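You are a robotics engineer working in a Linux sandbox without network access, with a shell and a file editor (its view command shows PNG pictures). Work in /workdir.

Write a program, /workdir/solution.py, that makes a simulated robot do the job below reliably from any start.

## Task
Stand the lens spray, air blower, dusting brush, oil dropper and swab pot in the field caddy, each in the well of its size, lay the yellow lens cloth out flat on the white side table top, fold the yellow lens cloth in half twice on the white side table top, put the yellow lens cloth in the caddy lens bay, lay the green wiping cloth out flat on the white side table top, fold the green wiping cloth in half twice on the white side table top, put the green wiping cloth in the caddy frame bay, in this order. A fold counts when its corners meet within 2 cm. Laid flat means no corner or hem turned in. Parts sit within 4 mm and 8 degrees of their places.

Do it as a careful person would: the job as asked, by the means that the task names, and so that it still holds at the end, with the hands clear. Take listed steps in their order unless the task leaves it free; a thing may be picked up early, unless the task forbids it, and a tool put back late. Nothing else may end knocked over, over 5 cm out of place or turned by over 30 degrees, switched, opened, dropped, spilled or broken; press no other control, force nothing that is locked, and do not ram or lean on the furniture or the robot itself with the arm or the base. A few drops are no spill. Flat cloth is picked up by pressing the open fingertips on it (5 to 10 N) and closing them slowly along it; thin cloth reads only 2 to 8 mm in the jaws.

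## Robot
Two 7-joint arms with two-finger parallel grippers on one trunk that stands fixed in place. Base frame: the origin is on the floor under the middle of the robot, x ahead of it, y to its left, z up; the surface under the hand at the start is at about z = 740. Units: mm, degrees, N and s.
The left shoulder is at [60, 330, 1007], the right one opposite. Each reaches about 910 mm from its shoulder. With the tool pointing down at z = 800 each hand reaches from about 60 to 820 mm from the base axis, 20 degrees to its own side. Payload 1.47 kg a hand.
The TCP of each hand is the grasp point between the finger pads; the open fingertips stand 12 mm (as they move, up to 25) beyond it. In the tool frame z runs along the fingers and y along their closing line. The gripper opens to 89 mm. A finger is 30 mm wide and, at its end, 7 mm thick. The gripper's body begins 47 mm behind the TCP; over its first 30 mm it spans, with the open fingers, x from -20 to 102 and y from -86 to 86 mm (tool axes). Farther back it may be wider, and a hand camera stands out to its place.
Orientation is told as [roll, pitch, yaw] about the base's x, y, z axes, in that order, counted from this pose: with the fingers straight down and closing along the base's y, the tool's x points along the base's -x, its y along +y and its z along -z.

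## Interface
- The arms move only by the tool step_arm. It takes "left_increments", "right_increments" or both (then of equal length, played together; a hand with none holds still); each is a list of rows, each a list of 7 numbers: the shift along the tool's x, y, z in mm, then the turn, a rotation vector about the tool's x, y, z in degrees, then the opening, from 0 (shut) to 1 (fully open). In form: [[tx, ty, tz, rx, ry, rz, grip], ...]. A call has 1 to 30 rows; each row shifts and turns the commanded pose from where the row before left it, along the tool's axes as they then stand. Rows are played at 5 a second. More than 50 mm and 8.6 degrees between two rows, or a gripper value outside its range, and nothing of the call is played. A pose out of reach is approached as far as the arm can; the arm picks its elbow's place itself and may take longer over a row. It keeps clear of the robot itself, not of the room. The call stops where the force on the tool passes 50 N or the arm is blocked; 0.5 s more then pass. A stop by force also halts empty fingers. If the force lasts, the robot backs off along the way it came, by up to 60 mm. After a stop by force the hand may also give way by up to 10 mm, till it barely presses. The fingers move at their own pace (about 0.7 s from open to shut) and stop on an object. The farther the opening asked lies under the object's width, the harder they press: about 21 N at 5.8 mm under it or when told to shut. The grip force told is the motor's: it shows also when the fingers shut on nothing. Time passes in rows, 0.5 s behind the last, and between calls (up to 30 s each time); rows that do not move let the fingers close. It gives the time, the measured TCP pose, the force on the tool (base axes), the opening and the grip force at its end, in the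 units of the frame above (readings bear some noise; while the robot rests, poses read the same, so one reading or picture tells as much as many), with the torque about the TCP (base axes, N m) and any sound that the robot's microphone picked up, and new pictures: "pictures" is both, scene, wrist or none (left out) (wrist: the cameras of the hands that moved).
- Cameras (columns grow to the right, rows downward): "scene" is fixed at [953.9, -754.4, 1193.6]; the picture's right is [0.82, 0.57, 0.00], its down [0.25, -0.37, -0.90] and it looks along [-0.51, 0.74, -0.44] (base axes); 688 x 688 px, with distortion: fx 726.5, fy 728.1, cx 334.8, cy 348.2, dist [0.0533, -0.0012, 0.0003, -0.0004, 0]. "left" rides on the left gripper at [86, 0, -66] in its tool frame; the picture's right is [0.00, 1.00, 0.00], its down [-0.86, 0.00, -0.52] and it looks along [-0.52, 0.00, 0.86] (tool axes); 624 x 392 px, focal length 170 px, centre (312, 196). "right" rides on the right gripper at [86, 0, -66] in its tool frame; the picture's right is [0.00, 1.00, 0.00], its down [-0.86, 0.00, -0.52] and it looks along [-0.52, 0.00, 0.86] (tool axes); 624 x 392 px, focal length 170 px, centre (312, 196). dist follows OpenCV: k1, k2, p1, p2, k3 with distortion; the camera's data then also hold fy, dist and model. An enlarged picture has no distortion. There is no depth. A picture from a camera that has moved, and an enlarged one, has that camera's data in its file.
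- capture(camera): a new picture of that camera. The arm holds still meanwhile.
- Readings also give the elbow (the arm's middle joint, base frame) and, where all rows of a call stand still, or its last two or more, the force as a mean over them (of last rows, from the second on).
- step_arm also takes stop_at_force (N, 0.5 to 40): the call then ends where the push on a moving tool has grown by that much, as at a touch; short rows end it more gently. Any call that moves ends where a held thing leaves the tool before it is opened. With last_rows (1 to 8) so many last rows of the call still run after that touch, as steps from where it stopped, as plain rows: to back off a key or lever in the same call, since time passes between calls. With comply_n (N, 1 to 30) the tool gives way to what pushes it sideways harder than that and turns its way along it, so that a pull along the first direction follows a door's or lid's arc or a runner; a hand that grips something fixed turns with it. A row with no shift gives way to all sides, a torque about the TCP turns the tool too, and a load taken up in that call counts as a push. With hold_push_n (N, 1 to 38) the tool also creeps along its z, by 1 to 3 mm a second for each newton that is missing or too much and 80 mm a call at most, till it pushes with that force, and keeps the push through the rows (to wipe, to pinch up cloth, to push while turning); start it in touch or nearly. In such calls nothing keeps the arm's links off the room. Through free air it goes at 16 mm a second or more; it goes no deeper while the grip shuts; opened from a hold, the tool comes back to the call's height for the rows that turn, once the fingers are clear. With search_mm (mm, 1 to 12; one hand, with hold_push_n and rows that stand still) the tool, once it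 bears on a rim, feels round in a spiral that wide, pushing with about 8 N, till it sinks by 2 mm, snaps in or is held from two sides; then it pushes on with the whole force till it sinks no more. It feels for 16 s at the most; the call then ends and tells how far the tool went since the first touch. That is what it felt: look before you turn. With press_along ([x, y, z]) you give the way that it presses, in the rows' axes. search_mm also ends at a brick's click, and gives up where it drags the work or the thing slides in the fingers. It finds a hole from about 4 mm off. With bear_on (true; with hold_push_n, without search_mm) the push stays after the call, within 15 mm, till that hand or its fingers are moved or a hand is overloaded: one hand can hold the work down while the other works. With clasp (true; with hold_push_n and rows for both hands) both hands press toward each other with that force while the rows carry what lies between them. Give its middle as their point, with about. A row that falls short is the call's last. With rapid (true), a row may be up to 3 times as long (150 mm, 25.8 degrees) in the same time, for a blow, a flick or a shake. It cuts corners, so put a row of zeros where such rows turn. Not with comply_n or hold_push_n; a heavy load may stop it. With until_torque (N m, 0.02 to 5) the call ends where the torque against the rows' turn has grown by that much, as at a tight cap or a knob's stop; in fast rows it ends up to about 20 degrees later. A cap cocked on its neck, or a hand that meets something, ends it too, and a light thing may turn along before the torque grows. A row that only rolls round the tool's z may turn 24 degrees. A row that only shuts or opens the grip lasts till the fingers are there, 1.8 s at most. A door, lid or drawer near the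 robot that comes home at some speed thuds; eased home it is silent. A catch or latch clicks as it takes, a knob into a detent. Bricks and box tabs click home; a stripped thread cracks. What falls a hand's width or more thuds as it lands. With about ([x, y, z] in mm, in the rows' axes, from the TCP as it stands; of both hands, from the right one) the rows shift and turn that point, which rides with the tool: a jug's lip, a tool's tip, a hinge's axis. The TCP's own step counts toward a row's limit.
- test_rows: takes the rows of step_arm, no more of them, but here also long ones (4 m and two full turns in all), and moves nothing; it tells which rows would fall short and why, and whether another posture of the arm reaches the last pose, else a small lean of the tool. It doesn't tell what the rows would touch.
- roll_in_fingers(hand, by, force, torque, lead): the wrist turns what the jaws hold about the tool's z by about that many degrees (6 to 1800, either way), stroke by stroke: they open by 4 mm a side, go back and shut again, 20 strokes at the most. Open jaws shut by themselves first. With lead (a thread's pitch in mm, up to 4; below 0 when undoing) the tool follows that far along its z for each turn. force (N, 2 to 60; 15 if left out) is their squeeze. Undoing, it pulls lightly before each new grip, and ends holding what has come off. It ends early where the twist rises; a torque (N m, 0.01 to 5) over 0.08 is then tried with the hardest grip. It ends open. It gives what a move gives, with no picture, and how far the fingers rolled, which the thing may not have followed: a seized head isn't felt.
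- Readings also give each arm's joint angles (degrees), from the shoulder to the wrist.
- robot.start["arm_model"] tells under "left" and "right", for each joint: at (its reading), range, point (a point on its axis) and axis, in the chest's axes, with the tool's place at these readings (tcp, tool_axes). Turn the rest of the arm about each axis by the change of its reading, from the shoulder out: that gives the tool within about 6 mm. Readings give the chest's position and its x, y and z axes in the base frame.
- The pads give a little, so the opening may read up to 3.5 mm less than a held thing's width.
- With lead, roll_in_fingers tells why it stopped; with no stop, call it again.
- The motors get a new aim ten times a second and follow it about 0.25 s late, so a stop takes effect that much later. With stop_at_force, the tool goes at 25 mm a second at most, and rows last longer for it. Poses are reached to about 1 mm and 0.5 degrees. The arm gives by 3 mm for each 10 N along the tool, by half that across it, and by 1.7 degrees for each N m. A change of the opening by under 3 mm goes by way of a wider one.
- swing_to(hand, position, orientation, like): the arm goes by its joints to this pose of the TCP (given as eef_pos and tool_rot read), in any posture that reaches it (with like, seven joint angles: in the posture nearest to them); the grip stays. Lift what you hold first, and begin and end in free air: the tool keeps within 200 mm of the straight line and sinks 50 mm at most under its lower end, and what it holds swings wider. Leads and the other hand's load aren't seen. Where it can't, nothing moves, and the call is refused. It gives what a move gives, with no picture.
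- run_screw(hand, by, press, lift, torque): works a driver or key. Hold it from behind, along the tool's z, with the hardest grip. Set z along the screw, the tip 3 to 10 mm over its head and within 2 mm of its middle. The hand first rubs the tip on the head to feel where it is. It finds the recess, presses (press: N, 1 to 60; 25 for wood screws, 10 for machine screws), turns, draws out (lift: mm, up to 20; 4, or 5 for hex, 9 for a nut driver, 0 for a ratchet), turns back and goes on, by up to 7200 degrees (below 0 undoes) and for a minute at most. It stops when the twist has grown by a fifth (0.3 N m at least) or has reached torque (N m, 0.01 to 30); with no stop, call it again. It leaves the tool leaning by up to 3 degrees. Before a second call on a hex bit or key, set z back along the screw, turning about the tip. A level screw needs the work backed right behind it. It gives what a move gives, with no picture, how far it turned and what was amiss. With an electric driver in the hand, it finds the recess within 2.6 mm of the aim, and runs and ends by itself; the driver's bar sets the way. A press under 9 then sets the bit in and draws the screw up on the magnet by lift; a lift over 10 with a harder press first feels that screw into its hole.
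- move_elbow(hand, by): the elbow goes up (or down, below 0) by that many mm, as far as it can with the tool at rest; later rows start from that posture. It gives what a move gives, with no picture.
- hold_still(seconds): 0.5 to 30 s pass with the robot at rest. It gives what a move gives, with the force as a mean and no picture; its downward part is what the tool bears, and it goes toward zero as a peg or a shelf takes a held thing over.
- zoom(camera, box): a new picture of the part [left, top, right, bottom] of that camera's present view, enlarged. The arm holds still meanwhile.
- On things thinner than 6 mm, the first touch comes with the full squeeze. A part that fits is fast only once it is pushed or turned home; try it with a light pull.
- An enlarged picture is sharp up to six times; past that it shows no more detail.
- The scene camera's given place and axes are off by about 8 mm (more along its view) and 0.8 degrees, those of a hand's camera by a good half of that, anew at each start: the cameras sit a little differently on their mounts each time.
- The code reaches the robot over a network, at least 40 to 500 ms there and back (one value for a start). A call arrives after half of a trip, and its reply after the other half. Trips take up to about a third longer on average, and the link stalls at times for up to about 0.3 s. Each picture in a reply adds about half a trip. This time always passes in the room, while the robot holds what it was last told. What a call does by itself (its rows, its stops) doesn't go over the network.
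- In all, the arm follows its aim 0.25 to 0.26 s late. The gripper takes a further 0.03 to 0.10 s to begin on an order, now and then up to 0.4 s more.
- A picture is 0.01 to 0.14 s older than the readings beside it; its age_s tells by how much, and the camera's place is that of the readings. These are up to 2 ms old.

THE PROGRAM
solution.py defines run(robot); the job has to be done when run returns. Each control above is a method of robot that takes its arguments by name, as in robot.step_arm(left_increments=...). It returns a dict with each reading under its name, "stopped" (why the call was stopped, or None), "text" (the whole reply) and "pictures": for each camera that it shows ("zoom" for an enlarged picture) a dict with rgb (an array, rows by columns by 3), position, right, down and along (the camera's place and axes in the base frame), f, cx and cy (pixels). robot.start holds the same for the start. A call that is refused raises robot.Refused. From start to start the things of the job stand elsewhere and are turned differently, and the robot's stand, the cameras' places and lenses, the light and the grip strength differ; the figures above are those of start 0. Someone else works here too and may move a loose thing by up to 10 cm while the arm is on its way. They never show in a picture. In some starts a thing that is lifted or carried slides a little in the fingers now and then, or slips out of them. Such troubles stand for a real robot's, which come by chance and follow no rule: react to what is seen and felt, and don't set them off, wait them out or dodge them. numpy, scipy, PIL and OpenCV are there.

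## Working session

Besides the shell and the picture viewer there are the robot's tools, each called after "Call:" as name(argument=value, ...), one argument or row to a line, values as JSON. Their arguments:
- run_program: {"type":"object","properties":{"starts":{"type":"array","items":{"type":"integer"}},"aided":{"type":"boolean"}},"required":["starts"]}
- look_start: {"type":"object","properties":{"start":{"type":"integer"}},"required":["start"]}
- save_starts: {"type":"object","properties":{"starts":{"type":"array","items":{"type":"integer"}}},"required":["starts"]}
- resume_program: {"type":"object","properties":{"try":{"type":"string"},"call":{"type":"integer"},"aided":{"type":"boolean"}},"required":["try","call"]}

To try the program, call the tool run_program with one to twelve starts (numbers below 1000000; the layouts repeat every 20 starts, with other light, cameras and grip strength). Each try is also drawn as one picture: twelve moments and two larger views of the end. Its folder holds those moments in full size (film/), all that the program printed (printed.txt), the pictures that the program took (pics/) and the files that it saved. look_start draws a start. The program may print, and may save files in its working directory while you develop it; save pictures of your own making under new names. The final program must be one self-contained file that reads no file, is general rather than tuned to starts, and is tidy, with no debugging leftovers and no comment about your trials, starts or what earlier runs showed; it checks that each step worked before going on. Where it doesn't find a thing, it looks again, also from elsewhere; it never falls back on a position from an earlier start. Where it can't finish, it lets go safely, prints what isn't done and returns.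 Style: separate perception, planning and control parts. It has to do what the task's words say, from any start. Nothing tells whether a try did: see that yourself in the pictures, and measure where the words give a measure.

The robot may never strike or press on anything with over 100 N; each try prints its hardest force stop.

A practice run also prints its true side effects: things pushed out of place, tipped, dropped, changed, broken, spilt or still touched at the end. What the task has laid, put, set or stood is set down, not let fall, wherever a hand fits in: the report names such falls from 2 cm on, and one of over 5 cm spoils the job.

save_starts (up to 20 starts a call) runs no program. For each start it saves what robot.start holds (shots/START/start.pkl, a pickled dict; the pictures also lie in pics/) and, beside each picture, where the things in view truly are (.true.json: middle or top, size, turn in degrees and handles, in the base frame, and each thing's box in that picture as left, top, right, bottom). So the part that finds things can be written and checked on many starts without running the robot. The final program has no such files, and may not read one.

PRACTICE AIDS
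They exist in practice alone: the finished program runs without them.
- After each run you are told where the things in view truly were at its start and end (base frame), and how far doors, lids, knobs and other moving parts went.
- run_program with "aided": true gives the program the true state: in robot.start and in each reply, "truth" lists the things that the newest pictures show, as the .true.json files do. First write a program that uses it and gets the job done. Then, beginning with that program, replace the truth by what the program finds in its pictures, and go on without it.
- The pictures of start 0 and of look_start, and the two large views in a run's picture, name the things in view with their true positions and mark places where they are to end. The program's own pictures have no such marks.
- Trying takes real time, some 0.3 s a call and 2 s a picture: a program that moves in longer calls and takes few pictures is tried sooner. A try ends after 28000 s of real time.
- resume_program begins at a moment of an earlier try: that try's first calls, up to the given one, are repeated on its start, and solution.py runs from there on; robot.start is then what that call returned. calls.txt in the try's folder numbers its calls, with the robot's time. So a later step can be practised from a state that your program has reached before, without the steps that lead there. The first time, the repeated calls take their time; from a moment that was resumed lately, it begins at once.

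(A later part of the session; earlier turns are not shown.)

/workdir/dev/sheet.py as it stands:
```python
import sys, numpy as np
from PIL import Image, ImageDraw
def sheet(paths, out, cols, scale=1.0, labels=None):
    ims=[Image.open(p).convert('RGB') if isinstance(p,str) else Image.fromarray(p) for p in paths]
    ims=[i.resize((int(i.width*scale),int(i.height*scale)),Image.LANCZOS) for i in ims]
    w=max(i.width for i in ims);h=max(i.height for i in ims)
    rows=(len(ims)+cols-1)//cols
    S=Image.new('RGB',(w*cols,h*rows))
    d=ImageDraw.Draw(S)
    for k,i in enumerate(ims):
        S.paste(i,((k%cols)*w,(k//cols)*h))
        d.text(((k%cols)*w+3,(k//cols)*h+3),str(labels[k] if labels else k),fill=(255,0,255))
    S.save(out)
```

View /workdir/viz/s0.png

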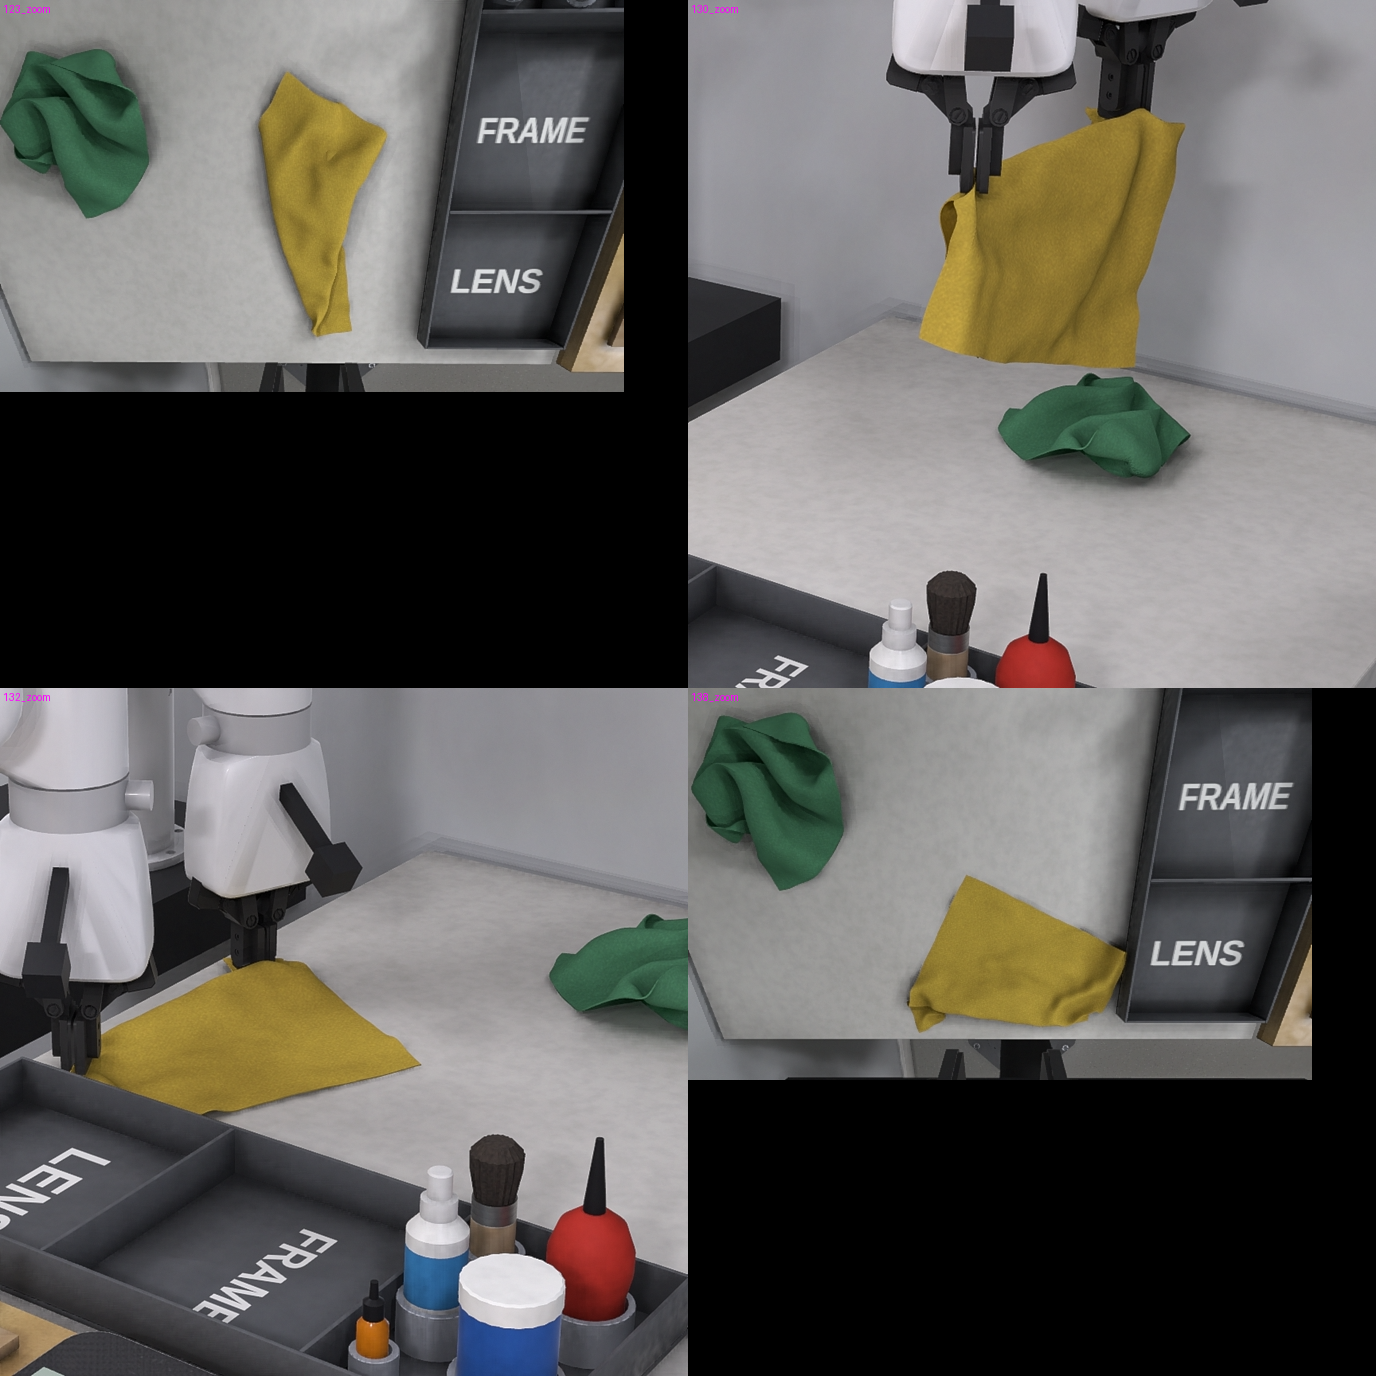

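```bash
cd /workdir; ls; ls src dev runs; cat src/a_common.py
```

```text
dev
pics
runs
shots
solution.py
src
start0
viz
dev:
__pycache__
base.py
cal_test.py
cl0.py
cl1.py
ctl.py
grip_test.py
io_.py
items0.py
lib.py
prof_test.py
sheet.py
show.py
t_cal.py
wells_test.py

runs:
002_start0
003_start0
003_start1
003_start4
004_start5
005_start5
006_start5
007_start5
008_start5
009_start5

src:
a_common.py
b_view.py
f_arms.py
"""Packs the field caddy: five tools into their wells, two cloths laid flat, folded and stowed.

The file has four parts: what is known beforehand, perception, planning and control. The job
itself, which strings them together, comes last. Units are mm, degrees, N and s, in the base frame.
"""
import itertools
from collections import namedtuple

import cv2
import numpy as np
from scipy import ndimage
from scipy.optimize import least_squares, minimize
from scipy.spatial.transform import Rotation

# ======================================================================================
# Known shapes and small helpers
# ======================================================================================

HANDS = ("left", "right")
SHOULDER = {"left": np.array([60.0, 330.0, 1007.0]), "right": np.array([60.0, -330.0, 1007.0])}
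FULL_GAP = 89.0
UP = np.array([0.0, 0.0, 1.0])
TOOL_AT_ZERO = np.diag([-1.0, 1.0, -1.0])

# The hand cameras, in tool axes.
CAMERA_PLACE = np.array([86.0, 0.0, -66.0])
CAMERA_AXES = np.array([[0.0, 1.0, 0.0], [-0.856, 0.0, -0.518], [-0.518, 0.0, 0.856]]).T
CAMERA_FOCAL, PICTURE_SIZE = 170.0, np.array([624.0, 392.0])

TABLE_Z = 740.0
TABLE_SIZE = np.array([570.0, 763.0])

# The caddy, in its own frame: x along it toward the wells, heights over the table.
CADDY_SIZE = np.array([456.0, 182.0])
CADDY_FLOOR, CADDY_RIM, CADDY_WALL = 4.0, 30.0, 34.0
BAY_SIZE = np.array([162.0, 176.0])

# profile: (height, radius) from the foot up; paint: (up to this height, colour);
# well: its middle in the caddy; hold: height of the TCP and how far it stays behind the axis.
Tool = namedtuple("Tool", "name profile paint well well_radius hold width")
TOOLS = (
    Tool("lens spray", ((0, 16), (67, 16), (75, 9.5), (85, 9.5), (85.1, 6.5), (99, 6.5)),
         ((28, "white"), (58, "sky"), (99, "white")), (128.0, 0.0), 17.0, (62.0, 8.0), 32.0),
    Tool("air blower", ((0, 19), (28, 19), (44, 22), (56, 22), (70, 17), (78, 6), (118, 2)),
         ((78, "red"), (118, "dark")), (192.0, 43.0), 20.0, (62.0, 8.0), 44.0),
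    Tool("dusting brush", ((0, 12), (58, 12), (82, 14.5), (88, 10), (90, 4)),
         ((46, "tan"), (58, "white"), (90, "dark")), (128.0, 60.0), 13.0, (59.0, 14.0), 24.0),
    Tool("oil dropper", ((0, 8), (42, 8), (45, 5), (54, 5), (54.1, 2.5), (64, 1.6)),
         ((45, "orange"), (64, "dark")), (128.0, -60.0), 9.0, (58.0, 3.0), 16.0),
    Tool("swab pot", ((0, 24), (68, 24), (68.1, 25), (80, 25)),
         ((68, "blue"), (80, "white")), (192.0, -43.0), 25.0, (75.0, 5.0), 50.0),
)

Cloth = namedtuple("Cloth", "name colour bay")
CLOTHS = (Cloth("yellow lens cloth", "yellow", (-144.0, 0.0)),
          Cloth("green wiping cloth", "green", (21.0, 0.0)))

# A hand's pose: the TCP, the bearing of its camera side, and the fingers' lean toward that side.
Pose = namedtuple("Pose", "pos heading tilt")


class Trouble(Exception):
    """A step cannot be finished."""


def pose_at(xy, z, heading, tilt=0.0):
    return Pose(np.array([xy[0], xy[1], z], float), float(heading), float(tilt))


def raised(pose, z):
    return pose_at(pose.pos, z, pose.heading, pose.tilt)


def wrap(angle):
    return (angle + 180.0) % 360.0 - 180.0


def toward(angle):
    return np.array([np.cos(np.radians(angle)), np.sin(np.radians(angle))])


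def bearing(vector):
    return float(np.degrees(np.arctan2(vector[1], vector[0])))


def turned(angle):
    """The matrix of a turn in the table's plane."""
    c, s = toward(angle)
    return np.array([[c, -s], [s, c]])


def length(vector):
    return np.linalg.norm(vector, axis=-1)


def unit(vector):
    return vector / np.maximum(length(vector), 1e-9)[..., None]


def at_height(xy, z):
    xy = np.asarray(xy, float)[..., :2]
    return np.concatenate([xy, np.full(xy.shape[:-1] + (1,), float(z))], axis=-1)


def tool_axes(heading, tilt):
    spin = Rotation.from_euler("ZY", [heading, -tilt], degrees=True).as_matrix()
    return spin @ np.diag([1.0, -1.0, -1.0])


def read_pose(reply, hand):
    """The measured TCP and tool axes of a hand."""
    spin = Rotation.from_euler("xyz", reply[hand + "_tool_rot"], degrees=True).as_matrix()
    return np.array(reply[hand + "_eef_pos"], float), spin @ TOOL_AT_ZERO


def fingertip(gap):
    """How far the fingertips stand beyond the TCP at this opening."""
    return float(np.sqrt(55.0 ** 2 - (gap / 2 - 9.0) ** 2) - 30.0)


def gripper_boxes(gap):
    """The gripper as boxes (low corner, high corner) in tool axes; the first four are fingers."""
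    half, tip = gap / 2, fingertip(gap)
    boxes = []
    for x, y0, y1, z0, z1 in ((15, half, half + 7, tip - 10, tip),
                              (16, half, half + 14, tip - 42, tip - 10),
                              (16, half - 3, half + 34, tip - 72, tip - 40),
                              (8, 0, half + 42, -100, tip - 60)):
        boxes += [((-x, y0, z0), (x, y1, z1)), ((-x, -y1, z0), (x, -y0, z1))]
    boxes += [((-22, -54, -80), (22, 54, -47)), ((-38, -54, -150), (38, 54, -80)),
              ((-60, -22, -122), (-30, 22, -78)), ((70, -16, -100), (108, 16, -62)),
              ((-45, -45, -260), (45, 45, -150))]
    return np.array(boxes, float)


class Frame:
    """A place and turn in the table's plane."""

    def __init__(self, origin, angle):
        self.origin, self.angle = np.array(origin, float), float(angle)

    def to_base(self, local):
        return self.origin + np.asarray(local, float) @ turned(self.angle).T

    def to_local(self, xy):
        return (np.asarray(xy, float)[..., :2] - self.origin) @ turned(self.angle)
```

```bash
cd /workdir; cat src/b_view.py; cat src/f_arms.py
```

```text
# ======================================================================================
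# Perception: pictures and cameras
# ======================================================================================

# log(red / green) and log(blue / green) of each paint, in white light
CHROMA = {"red": (1.30, -0.10), "orange": (0.52, -1.45), "yellow": (0.17, -1.20),
          "tan": (0.14, -0.24), "blue": (-0.63, 0.64), "sky": (-0.78, 0.37),
          "green": (-0.78, -0.35), "white": (0.0, 0.0)}


class View:
    """A hand camera's picture. `mounts` maps each hand to its camera's error in place and turn."""

    def __init__(self, picture, hand, reply, mounts):
        self.rgb = np.ascontiguousarray(picture["rgb"])
        self.hand, self.mounts = hand, mounts
        self.focal = float(picture["f"])
        self.middle = np.array([picture["cx"], picture["cy"]], float) - 0.5
        u, _, v = np.linalg.svd(np.stack([picture[k] for k in ("right", "down", "along")], 1))
        self.told_axes, self.told_place = u @ v, np.array(picture["position"], float)
        self.grippers = [(*read_pose(reply, h), reply[h + "_finger_gap"]) for h in HANDS]
        self._paints = self._free = None

    @property
    def place(self):
        return self.told_place + self.told_axes @ self.mounts[self.hand][:3]

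    @property
    def axes(self):
        turn = Rotation.from_rotvec(self.mounts[self.hand][3:], degrees=True)
        return self.told_axes @ turn.as_matrix()

    def project(self, points):
        seen = (np.asarray(points, float) - self.place) @ self.axes
        return seen[..., :2] / np.maximum(seen[..., 2:], 1e-3) * self.focal + self.middle

    def rays(self, pixels):
        return at_height((np.asarray(pixels, float) - self.middle) / self.focal, 1.0) @ self.axes.T

    def on_plane(self, pixels, z):
        rays = self.rays(pixels)
        return self.place + rays * ((z - self.place[2]) / rays[..., 2:])

    def sample(self, image, points, outside=0.0):
        """The values of an image of this view at the points of an array (rows, columns, 3)."""
        pixels = np.clip(self.project(points), -1e4, 1e4).astype(np.float32)
        return cv2.remap(image, pixels[..., 0], pixels[..., 1], cv2.INTER_LINEAR,
                         borderValue=(outside,) * 3)

    @property
    def grey(self):
        return cv2.cvtColor(self.rgb, cv2.COLOR_RGB2GRAY).astype(np.float32)

    @property
    def free(self):
        """1 where no gripper hides the room, else 0."""
        if self._free is None:
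            free = np.ones(self.rgb.shape[:2], np.uint8)
            for tcp, axes, gap in self.grippers:
                for low, high in gripper_boxes(gap):
                    corners = np.array(list(itertools.product(*zip(low - 1, high + 1))))
                    corners = corners @ axes.T + tcp
                    if ((corners - self.place) @ self.axes[:, 2]).min() > 5:
                        hull = cv2.convexHull(np.round(self.project(corners)).astype(np.int32))
                        cv2.fillConvexPoly(free, hull, 0)
            self._free = free.astype(np.float32)
        return self._free

    def paint(self, colour):
        """1 where the picture shows this colour, else 0."""
        if self._paints is None:
            self._paints = classify_colours(self.rgb)
        return (self._paints == (*CHROMA, "dark").index(colour)).astype(np.float32)


def classify_colours(rgb):
    """The index in CHROMA of each pixel's colour, or one past its end for dark grey."""
    smooth = cv2.GaussianBlur(rgb.astype(np.float32), (0, 0), 0.7) + 4.0
    chroma = np.log(smooth[..., (0, 2)] / smooth[..., 1:2])
    light = smooth.max(axis=2)
    neutral = (length(chroma) < 0.25) & (light > 70)
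    if neutral.sum() < 200:
        neutral = length(chroma) <= np.percentile(length(chroma), 5)
    chroma -= np.median(chroma[neutral], axis=0)
    strength = length(chroma)
    paints = np.array(list(CHROMA.values()))
    names = list(CHROMA)
    hues = unit(chroma) @ unit(paints[:-1]).T
    hues[..., names.index("tan")] = -1.0
    labels = hues.argmax(axis=2)
    labels[(strength < 0.45 * length(paints)[labels]) | (hues.max(axis=2) < 0.9)] = names.index("white")
    tan = (unit(chroma) @ unit(paints[names.index("tan")]) > 0.9) & (strength > 0.15) & (strength < 0.55)
    labels[tan] = names.index("tan")
    labels[(light < 0.45 * np.percentile(light[neutral], 75)) & (strength < 0.4)] = len(names)
    return labels


def plane_grid(low, high, step, z):
    """Points on a level plane, as an array indexed by x and y."""
    xs, ys = (np.arange(a, b, step) for a, b in zip(low, high))
    return at_height(np.stack(np.meshgrid(xs, ys, indexing="ij"), axis=-1), z)


def level_features(view):
    """SIFT features of a view as seen straight down: their pixels in the view and descriptors."""
    depth = view.place[2] - TABLE_Z
    grid = plane_grid(view.place[:2] - 1.5 * depth, view.place[:2] + 1.5 * depth,
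                      depth / 200.0, TABLE_Z)
    valid = cv2.erode((view.sample(view.free, grid) > 0.99).astype(np.uint8), np.ones((9, 9)))
    image = view.sample(view.grey, grid).astype(np.uint8)
    sift = cv2.SIFT_create(700, contrastThreshold=0.02, enable_precise_upscale=True)
    points, descriptors = sift.detectAndCompute(image, valid)
    if len(points) < 2:
        return np.zeros((0, 2)), np.zeros((0, 128), np.float32)
    cells = np.array([point.pt[::-1] for point in points])
    return view.project(at_height(grid[0, 0, :2] + cells * depth / 200.0, TABLE_Z)), descriptors


def calibrate_mounts(views):
    """How each hand camera really sits on its mount, from the same features seen in many poses."""
    features = [level_features(view) for view in views]
    pairs, first, second = [], [], []
    for i, j in itertools.combinations(range(len(views)), 2):
        if min(len(features[i][0]), len(features[j][0])) < 2:
            continue
        if length(views[i].told_place - views[j].told_place) < 30:
            continue
        for best, next_best in cv2.BFMatcher().knnMatch(features[i][1], features[j][1], k=2):
            if best.distance < 0.75 * next_best.distance:
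                pairs.append((i, j))
                first.append((features[i][0][best.queryIdx] - views[i].middle) / views[i].focal)
                second.append((features[j][0][best.trainIdx] - views[j].middle) / views[j].focal)
    if len(pairs) < 100:
        raise Trouble("the hand cameras show too few features to be calibrated")
    pairs, first, second = np.array(pairs), at_height(first, 1.0), at_height(second, 1.0)
    told_axes = np.array([view.told_axes for view in views])
    told_places = np.array([view.told_place for view in views])
    owner = np.array([HANDS.index(view.hand) for view in views])
    spread = np.tile([5.0, 5.0, 5.0, 0.5, 0.5, 0.5], 2)

    def misses(errors, use):
        """How far, in pixels, the two rays of each match are from meeting."""
        errors = errors.reshape(2, 6)[owner]
        axes = told_axes @ Rotation.from_rotvec(errors[:, 3:], degrees=True).as_matrix()
        places = told_places + np.einsum("nij,nj->ni", told_axes, errors[:, :3])
        i, j = pairs[use].T
        a = np.einsum("nij,nj->ni", axes[i], first[use])
        b = np.einsum("nij,nj->ni", axes[j], second[use])
        across_a, across_b = np.cross(places[j] - places[i], b), np.cross(places[j] - places[i], a)
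        slope = np.hstack([np.einsum("nij,ni->nj", axes[i], across_a)[:, :2],
                           np.einsum("nij,ni->nj", axes[j], across_b)[:, :2]])
        return views[0].focal * (a * across_a).sum(axis=1) / length(slope)

    errors = np.zeros(12)
    for gate, scale in ((10.0, 2.0), (2.5, 0.6), (1.0, 0.3)):
        use = abs(misses(errors, slice(None))) < gate
        errors = least_squares(lambda e: np.r_[misses(e, use), 0.1 * e / spread], errors,
                               loss="cauchy", f_scale=scale).x
    return dict(zip(HANDS, errors.reshape(2, 6)))


def framing_box(tcp, axes, points):
    """The part of a hand camera's picture that shows these points."""
    seen = ((np.asarray(points, float) - tcp) @ axes - CAMERA_PLACE) @ CAMERA_AXES
    pixels = seen[:, :2] / np.maximum(seen[:, 2:], 10.0) * CAMERA_FOCAL + PICTURE_SIZE / 2
    low, high = np.clip([pixels.min(axis=0), pixels.max(axis=0)], 0, PICTURE_SIZE)
    half = np.clip(((high - low + 16) / PICTURE_SIZE).max(), 1 / 5, 0.95) * PICTURE_SIZE / 2
    middle = np.clip((low + high) / 2, half, PICTURE_SIZE - half)
    return [int(round(value)) for value in np.r_[middle - half, middle + half]]


# ======================================================================================
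# Control: the arms
# ======================================================================================

ROW_SHIFT, ROW_TURN, ROWS_A_CALL = 48.0, 8.3, 30


class Arms:
    """Moves the hands from Pose to Pose and takes their cameras' pictures."""

    def __init__(self, robot):
        self.robot, self.reply = robot, robot.start
        self.mounts = {hand: np.zeros(6) for hand in HANDS}
        self.gap = {hand: FULL_GAP for hand in HANDS}
        self.aim, self.pose = {}, {}
        for hand in HANDS:
            self._take_reading(hand)

    def _take_reading(self, hand):
        """Goes on from where the hand is measured to be. The wrist joint tells the heading's lap."""
        pos, axes = self.aim[hand] = read_pose(self.reply, hand)
        wrist = self.reply[hand + "_joint angles"][6] * (1 if hand == "left" else -1)
        about = bearing(pos - SHOULDER[hand]) + wrist
        heading = about + wrap(bearing(axes[:, 1]) + 90.0 - about)
        self.pose[hand] = Pose(pos, heading, float(np.degrees(np.arctan2(axes[2, 0], -axes[2, 2]))))

    def _follow_reading(self, hand):
        """Keeps the believed command near the readings, so that small misses don't add up."""
        (pos, axes), (read_pos, read_axes) = self.aim[hand], read_pose(self.reply, hand)
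        turn = Rotation.from_matrix(axes.T @ read_axes).as_rotvec()
        if length(read_pos - pos) > 8.0 or length(turn) > np.radians(3.0):
            self._take_reading(hand)
        else:
            self.aim[hand] = (pos + 0.25 * (read_pos - pos),
                              axes @ Rotation.from_rotvec(0.25 * turn).as_matrix())

    def position(self, hand):
        return np.array(self.reply[hand + "_eef_pos"], float)

    def force(self, hand):
        return np.array(self.reply[hand + "_force"], float)

    def opening(self, hand):
        return float(self.reply[hand + "_finger_gap"])

    def play(self, tracks, **options):
        """Plays a list of (Pose, gap) for each hand, together. Gives the reason of a stop, if any."""
        count = max(len(track) for track in tracks.values())
        for first in range(0, count, ROWS_A_CALL):
            rows = {}
            for hand, track in tracks.items():
                pos, axes = self.aim[hand]
                rows[hand + "_increments"] = []
                for index in range(first, min(count, first + ROWS_A_CALL)):
                    pose, gap = track[min(index, len(track) - 1)]
                    shift = axes.T @ (pose.pos - pos)
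                    turn = Rotation.from_matrix(axes.T @ tool_axes(pose.heading, pose.tilt))
                    turn = turn.as_rotvec(degrees=True)
                    shift *= min(1.0, ROW_SHIFT / max(length(shift), 1e-9))
                    turn *= min(1.0, ROW_TURN / max(length(turn), 1e-9))
                    rows[hand + "_increments"].append(np.r_[shift, turn, gap / FULL_GAP].tolist())
                    pos = pos + axes @ shift
                    axes = axes @ Rotation.from_rotvec(turn, degrees=True).as_matrix()
                self.aim[hand], self.pose[hand], self.gap[hand] = (pos, axes), pose, gap
            self.reply = self.robot.step_arm(**rows, **options)
            for hand in tracks:
                if self.reply["stopped"] or "hold_push_n" in options:
                    self._take_reading(hand)
                else:
                    self._follow_reading(hand)
            if self.reply["stopped"]:
                return self.reply["stopped"]
        return None

    def follow(self, routes, gap=None, step=44.0, eased=False, rest=0, **options):
        """Takes each hand through its list of poses, in step with the other one."""
        keys = np.array([[np.r_[pose.pos, pose.heading, pose.tilt] for pose in (self.pose[hand], *route)]
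                         for hand, route in routes.items()])
        legs = np.diff(keys, axis=1)
        effort = np.maximum(length(legs[..., :3]) / step, length(legs[..., 3:]) / 7.8).max(axis=0)
        if eased:
            marks = np.r_[0.0, np.cumsum(effort + 1e-6)]
            count = int(np.ceil(marks[-1] * np.pi / 2))
            times = marks[-1] * (1 - np.cos(np.pi * np.arange(1, count + 1) / count)) / 2
        else:
            marks = np.r_[0.0, np.cumsum(np.maximum(np.ceil(effort), 1))]
            times = np.arange(1, marks[-1] + 1)
        times = np.r_[times, [marks[-1]] * rest]
        tracks = {}
        for hand, key in zip(routes, keys):
            states = np.array([np.interp(times, marks, column) for column in key.T]).T
            opening = self.gap[hand] if gap is None else gap
            tracks[hand] = [(Pose(state[:3], state[3], state[4]), opening) for state in states]
        return self.play(tracks, **options)

    def go(self, hand, *poses, **options):
        return self.follow({hand: poses}, **options)

    def set_gaps(self, hands, gap, rows=1, **options):
        """Opens or shuts the fingers evenly over so many rows."""
        return self.play({hand: [(self.pose[hand], float(value))
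                                 for value in np.linspace(self.gap[hand], gap, rows + 1)[1:]]
                          for hand in hands}, **options)

    def settle(self, hand, pose, within=0.4):
        """Works off the level miss that the joints' friction leaves."""
        for _ in range(4):
            pos, axes = read_pose(self.reply, hand)
            if length((pos - pose.pos)[:2]) < within:
                return
            self.aim[hand] = pose.pos + 0.7 * (pos - pose.pos), self.aim[hand][1]
            self.play({hand: [(pose, self.gap[hand])] * 2})

    def swing(self, hand, pose):
        """Goes to a pose by the joints, into the posture with the elbow straight up."""
        side, base = (-1 if hand == "left" else 1), bearing(pose.pos - SHOULDER[hand])
        spin = Rotation.from_matrix(tool_axes(pose.heading, pose.tilt) @ TOOL_AT_ZERO)
        self.reply = self.robot.swing_to(
            hand=hand, position=pose.pos.tolist(),
            orientation=spin.as_euler("xyz", degrees=True).tolist(),
            like=[side * base, 0.0, 0.0, 105.0, 0.0, 75.0, side * (base - pose.heading)])
        self._take_reading(hand)

    def views(self):
        """The hand pictures that came with the last reply."""
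        return [View(picture, hand, self.reply, self.mounts)
                for hand, picture in self.reply["pictures"].items() if hand in HANDS]

    def look(self, hand, points=None):
        """A new picture of a hand's camera, enlarged to frame the points if any are given."""
        if points is None:
            picture = self.robot.capture(camera=hand)["pictures"][hand]
        else:
            box = framing_box(*read_pose(self.reply, hand), points)
            picture = self.robot.zoom(camera=hand, box=box)["pictures"]["zoom"]
        return View(picture, hand, self.reply, self.mounts)
```

```bash
cd /workdir; cat dev/cl1.py; cat solution.py; cat dev/lib.py dev/io_.py dev/show.py
```

```text
from lib import *
Y,G=CLOTHS
class Spy:
    """keeps the newest truth"""
    def __init__(s,robot): s.r=robot; s.start=robot.start; s.Refused=robot.Refused; s.T={}; s.note(robot.start); s.t0=time.time()
    def note(s,rep):
        for t in rep.get('truth',[]): s.T[t['name']]=t
        if 't' in rep: s.t=rep['t']
        if rep.get('stopped'): print('   stop:',rep['stopped'][:120])
        for l in rep['text'].split('\n'):
            if not l.startswith(('left_','right_','chest','t:')) and 'joints allow' not in l and 'stopped in' not in l and 'times; it has' not in l and 'mean' not in l: print('   >',l[:200])
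        return rep
    def __getattr__(s,n):
        return lambda **k: s.note(getattr(s.r,n)(**k))
def st(b,c,tag=''):
    t=b.robot.T[c.name]; print(tag,'t',b.robot.t,'real %d'%(time.time()-b.robot.t0),'open',t['lies_open'],'top',t['top_z'],[[int(v) for v in c] for c in t['own_corners']]); return t
def oc(b,c): return np.array(b.robot.T[c.name]['own_corners'])
def show(b,tag='',hands=HANDS):
    L=b.reply; print(tag,*[f"| {h[0]} {L[h+'_eef_pos']} F {L[h+'_force']} gap {L[h+'_finger_gap']} gf {L[h+'_gripper_force']}" for h in hands])
def zoom_at(b,p,half=200):
    c=b.scene; q=np.array(p)-c['position']; z=q@c['along']; u=c['cx']+c['f']*(q@c['right'])/z; v=c['cy']+c['f']*(q@c['down'])/z; w=half*c['f']/z
    w=min(w,343); u=np.clip(u,w,688-w); v=np.clip(v,w,688-w)
    return b.robot.zoom(camera='scene',box=[int(u-w),int(v-w),int(u+w),int(v+w)])
def mk(robot):
    r=Spy(robot); b=Arms(r); b.scene=robot.start.get('pictures',{}).get('scene') or r.capture(camera='scene')['pictures']['scene']; return b
def near(h,xy,head,period=180):
    a=bearing(np.asarray(xy)[:2]-SHOULDER[h][:2]); return a+(head-a+period/2)%period-period/2
def overhead(b,h,xy,half=200,z=1030):
    head=bearing(np.asarray(xy)-SHOULDER[h][:2])*0
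    p=pose_at(np.asarray(xy)-73*toward(head),z,head,10)
    b.go(h,raised(b.pose[h],max(b.pose[h].pos[2],860)),p,rest=1)
    return b.look(h,at_height(np.asarray(xy)+half*np.array([[1,1],[1,-1],[-1,1],[-1,-1]]),740))
def mask(v,c,xy,half=260):
    g=plane_grid(np.asarray(xy)-half,np.asarray(xy)+half,1.0,742); return v.sample(v.paint(c.colour),g)>.5,g
def inward(m,g,p,r=40):
    k=m&(length(g[...,:2]-p[:2])<r); return unit(g[k][:,:2].mean(0)-p[:2])
def pinch(b,grips,gap=24,push=7,n=5):
    hs=list(grips)
    b.follow({h:[raised(b.pose[h],max(b.pose[h].pos[2],840)),raised(p,840),raised(p,772)] for h,p in grips.items()},gap=gap)
    b.set_gaps(hs,gap,3,hold_push_n=push); show(b,'pressed',hs)
    b.play({h:[(b.pose[h],gap*max(0,1-(k+1)/n)) for k in range(n+2)] for h in hs},hold_push_n=push); show(b,'closed',hs)
def release(b,hs,gap=24):
    b.set_gaps(hs,gap,3); b.follow({h:[raised(b.pose[h],b.pose[h].pos[2]+60)] for h in hs},step=25)
def outline(m,g):
    cs,_=cv2.findContours(m.astype(np.uint8),cv2.RETR_EXTERNAL,cv2.CHAIN_APPROX_NONE); c=max(cs,key=cv2.contourArea)
    poly=cv2.approxPolyDP(c,5,True)[:,0,::-1]+g[0,0,:2]; return poly
def pinch(b,grips,gap=34,push=7,n=7):
    hs=list(grips)
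    b.follow({h:[raised(b.pose[h],max(b.pose[h].pos[2],840)),raised(p,840),raised(p,772)] for h,p in grips.items()},gap=gap)
    b.set_gaps(hs,gap,3,hold_push_n=push); show(b,'pressed',hs)
    b.play({h:[(b.pose[h],g) for g in [*np.linspace(gap,8,n)[1:],0,0,0]] for h in hs},hold_push_n=push); show(b,'closed',hs)
def lay_pair(b,pl,pr,ul,ur,body,mid_y,gap=34,inset=30,L=300,table_x=560):
    """pl,pr: corner for left/right hand; u: inward dirs; body: a point in the cloth"""
    P={'left':pl+inset*ul,'right':pr+inset*ur}; U={'left':ul,'right':ur}
    d=P['left']-P['right']; turn=wrap(90-bearing(d)); w=length(d); mid=(P['left']+P['right'])/2
    side=np.sign((turned(turn)@(body-mid))[0])
    H={h:near(h,P[h],bearing(U[h])+90+turn/2)-turn/2 for h in HANDS}
    print('pair',P,'turn',turn,'side',side,'w',w,H)
    pinch(b,{h:pose_at(P[h],0,H[h]) for h in HANDS},gap=gap)
    xe=table_x-(250 if side>0 else 250-L+50); x0=xe+side*(L+10)
    def at(c,z,t): return {h:pose_at(np.array(c)+turned(t)@(P[h]-mid),z,H[h]+t) for h in HANDS}
    keys=[at(mid+(body-mid)*.5,900,turn*.2),at(mid+(np.array([x0,mid_y])-mid)*.7,760+L,turn*.6),at([x0,mid_y],770+L,turn)]
    b.follow({h:[k[h] for k in keys] for h in HANDS},eased=True); st(b,Y,'hang'); show(b,'hang'); zoom_at(b,[x0,mid_y,920],220)
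    keys=[at([x0-side*10,mid_y],740+L,turn),at([xe,mid_y],772,turn)]
    b.follow({h:[k[h] for k in keys] for h in HANDS},eased=True); st(b,Y,'down'); zoom_at(b,[450,mid_y,780],220)
    release(b,HANDS,gap)
    b.go('right',raised(b.pose['right'],900),pose_at([400,-250],950,20,10))
    v=overhead(b,'left',[450,mid_y]); st(b,Y,'laid'); return v
import sys; sys.path.insert(0,'/workdir/dev')
from cl1 import *
def run(robot):
    b = mk(robot); h='left'
    b.swing(h,pose_at([430,250],1000,0,0))
    b.go('right',pose_at([400,-250],950,20,10),gap=24)
    for seq in ([24,19.2,14.4,9.6,4.8,0,0,0],[0],[30,26.25,22.5,18.75,15,11.25,7.5,3.75,0,0,0],[30,20,10,0,0],[30,8,0,0]):
        b.play({'right':[(b.pose['right'],g) for g in seq]}); show(b,str(seq),['right'])
    pinch(b,{h:pose_at([472,230],0,45)},gap=26)
    b.go(h,pose_at([472,200],900,45),pose_at([620,60],1130,0,15),eased=True); st(b,Y,'hang'); show(b,'hang')
    b.go(h,pose_at([590,60],1040,0,15),pose_at([360,60],775,0,0),eased=True); 
    release(b,[h]); v=overhead(b,h,[470,60]); st(b,Y,'kite')
    m,g=mask(v,Y,[470,60]); poly=outline(m,g); print(poly.tolist()); body=g[m][:,:2].mean(0)
    A=poly[np.argmin(poly[:,0])]; P=poly[np.argmin(poly[:,1]-.35*poly[:,0])]
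    v=lay_pair(b,A,P,inward(m,g,A,50),inward(m,g,P),body,70,inset=32)
    print('.'*300)
import glob, time
for _f in sorted(glob.glob('/workdir/src/*.py')):
    exec(compile(open(_f).read(), _f, 'exec'))
np.set_printoptions(suppress=True,precision=2,linewidth=160)
import json, glob, numpy as np
from PIL import Image
def load(path):
    d = json.load(open(path.replace('.png', '.json')))
    d = {k: (np.array(v) if isinstance(v, list) else v) for k, v in d.items()}
    d['rgb'] = np.array(Image.open(path).convert('RGB')); d['path'] = path
    return d
def pics(run, kind=''):
    return [load(p) for p in sorted(glob.glob(f'/workdir/runs/{run}/pics/*{kind}.png'))]
import sys,glob; sys.path.insert(0,'/workdir/dev')
from sheet import sheet
import os
run=sys.argv[1]; cols=int(sys.argv[2]) if len(sys.argv)>2 else 4; sc=float(sys.argv[3]) if len(sys.argv)>3 else .6
run=glob.glob(f'/workdir/runs/{run}*')[0]
f=sorted(glob.glob(f'{run}/pics/*.png'))
if len(sys.argv)>4: f=eval('f['+sys.argv[4]+']')
sheet(f,'/workdir/viz/s0.png',cols,sc,labels=[os.path.basename(x)[:-4] for x in f]); print(len(f))
```

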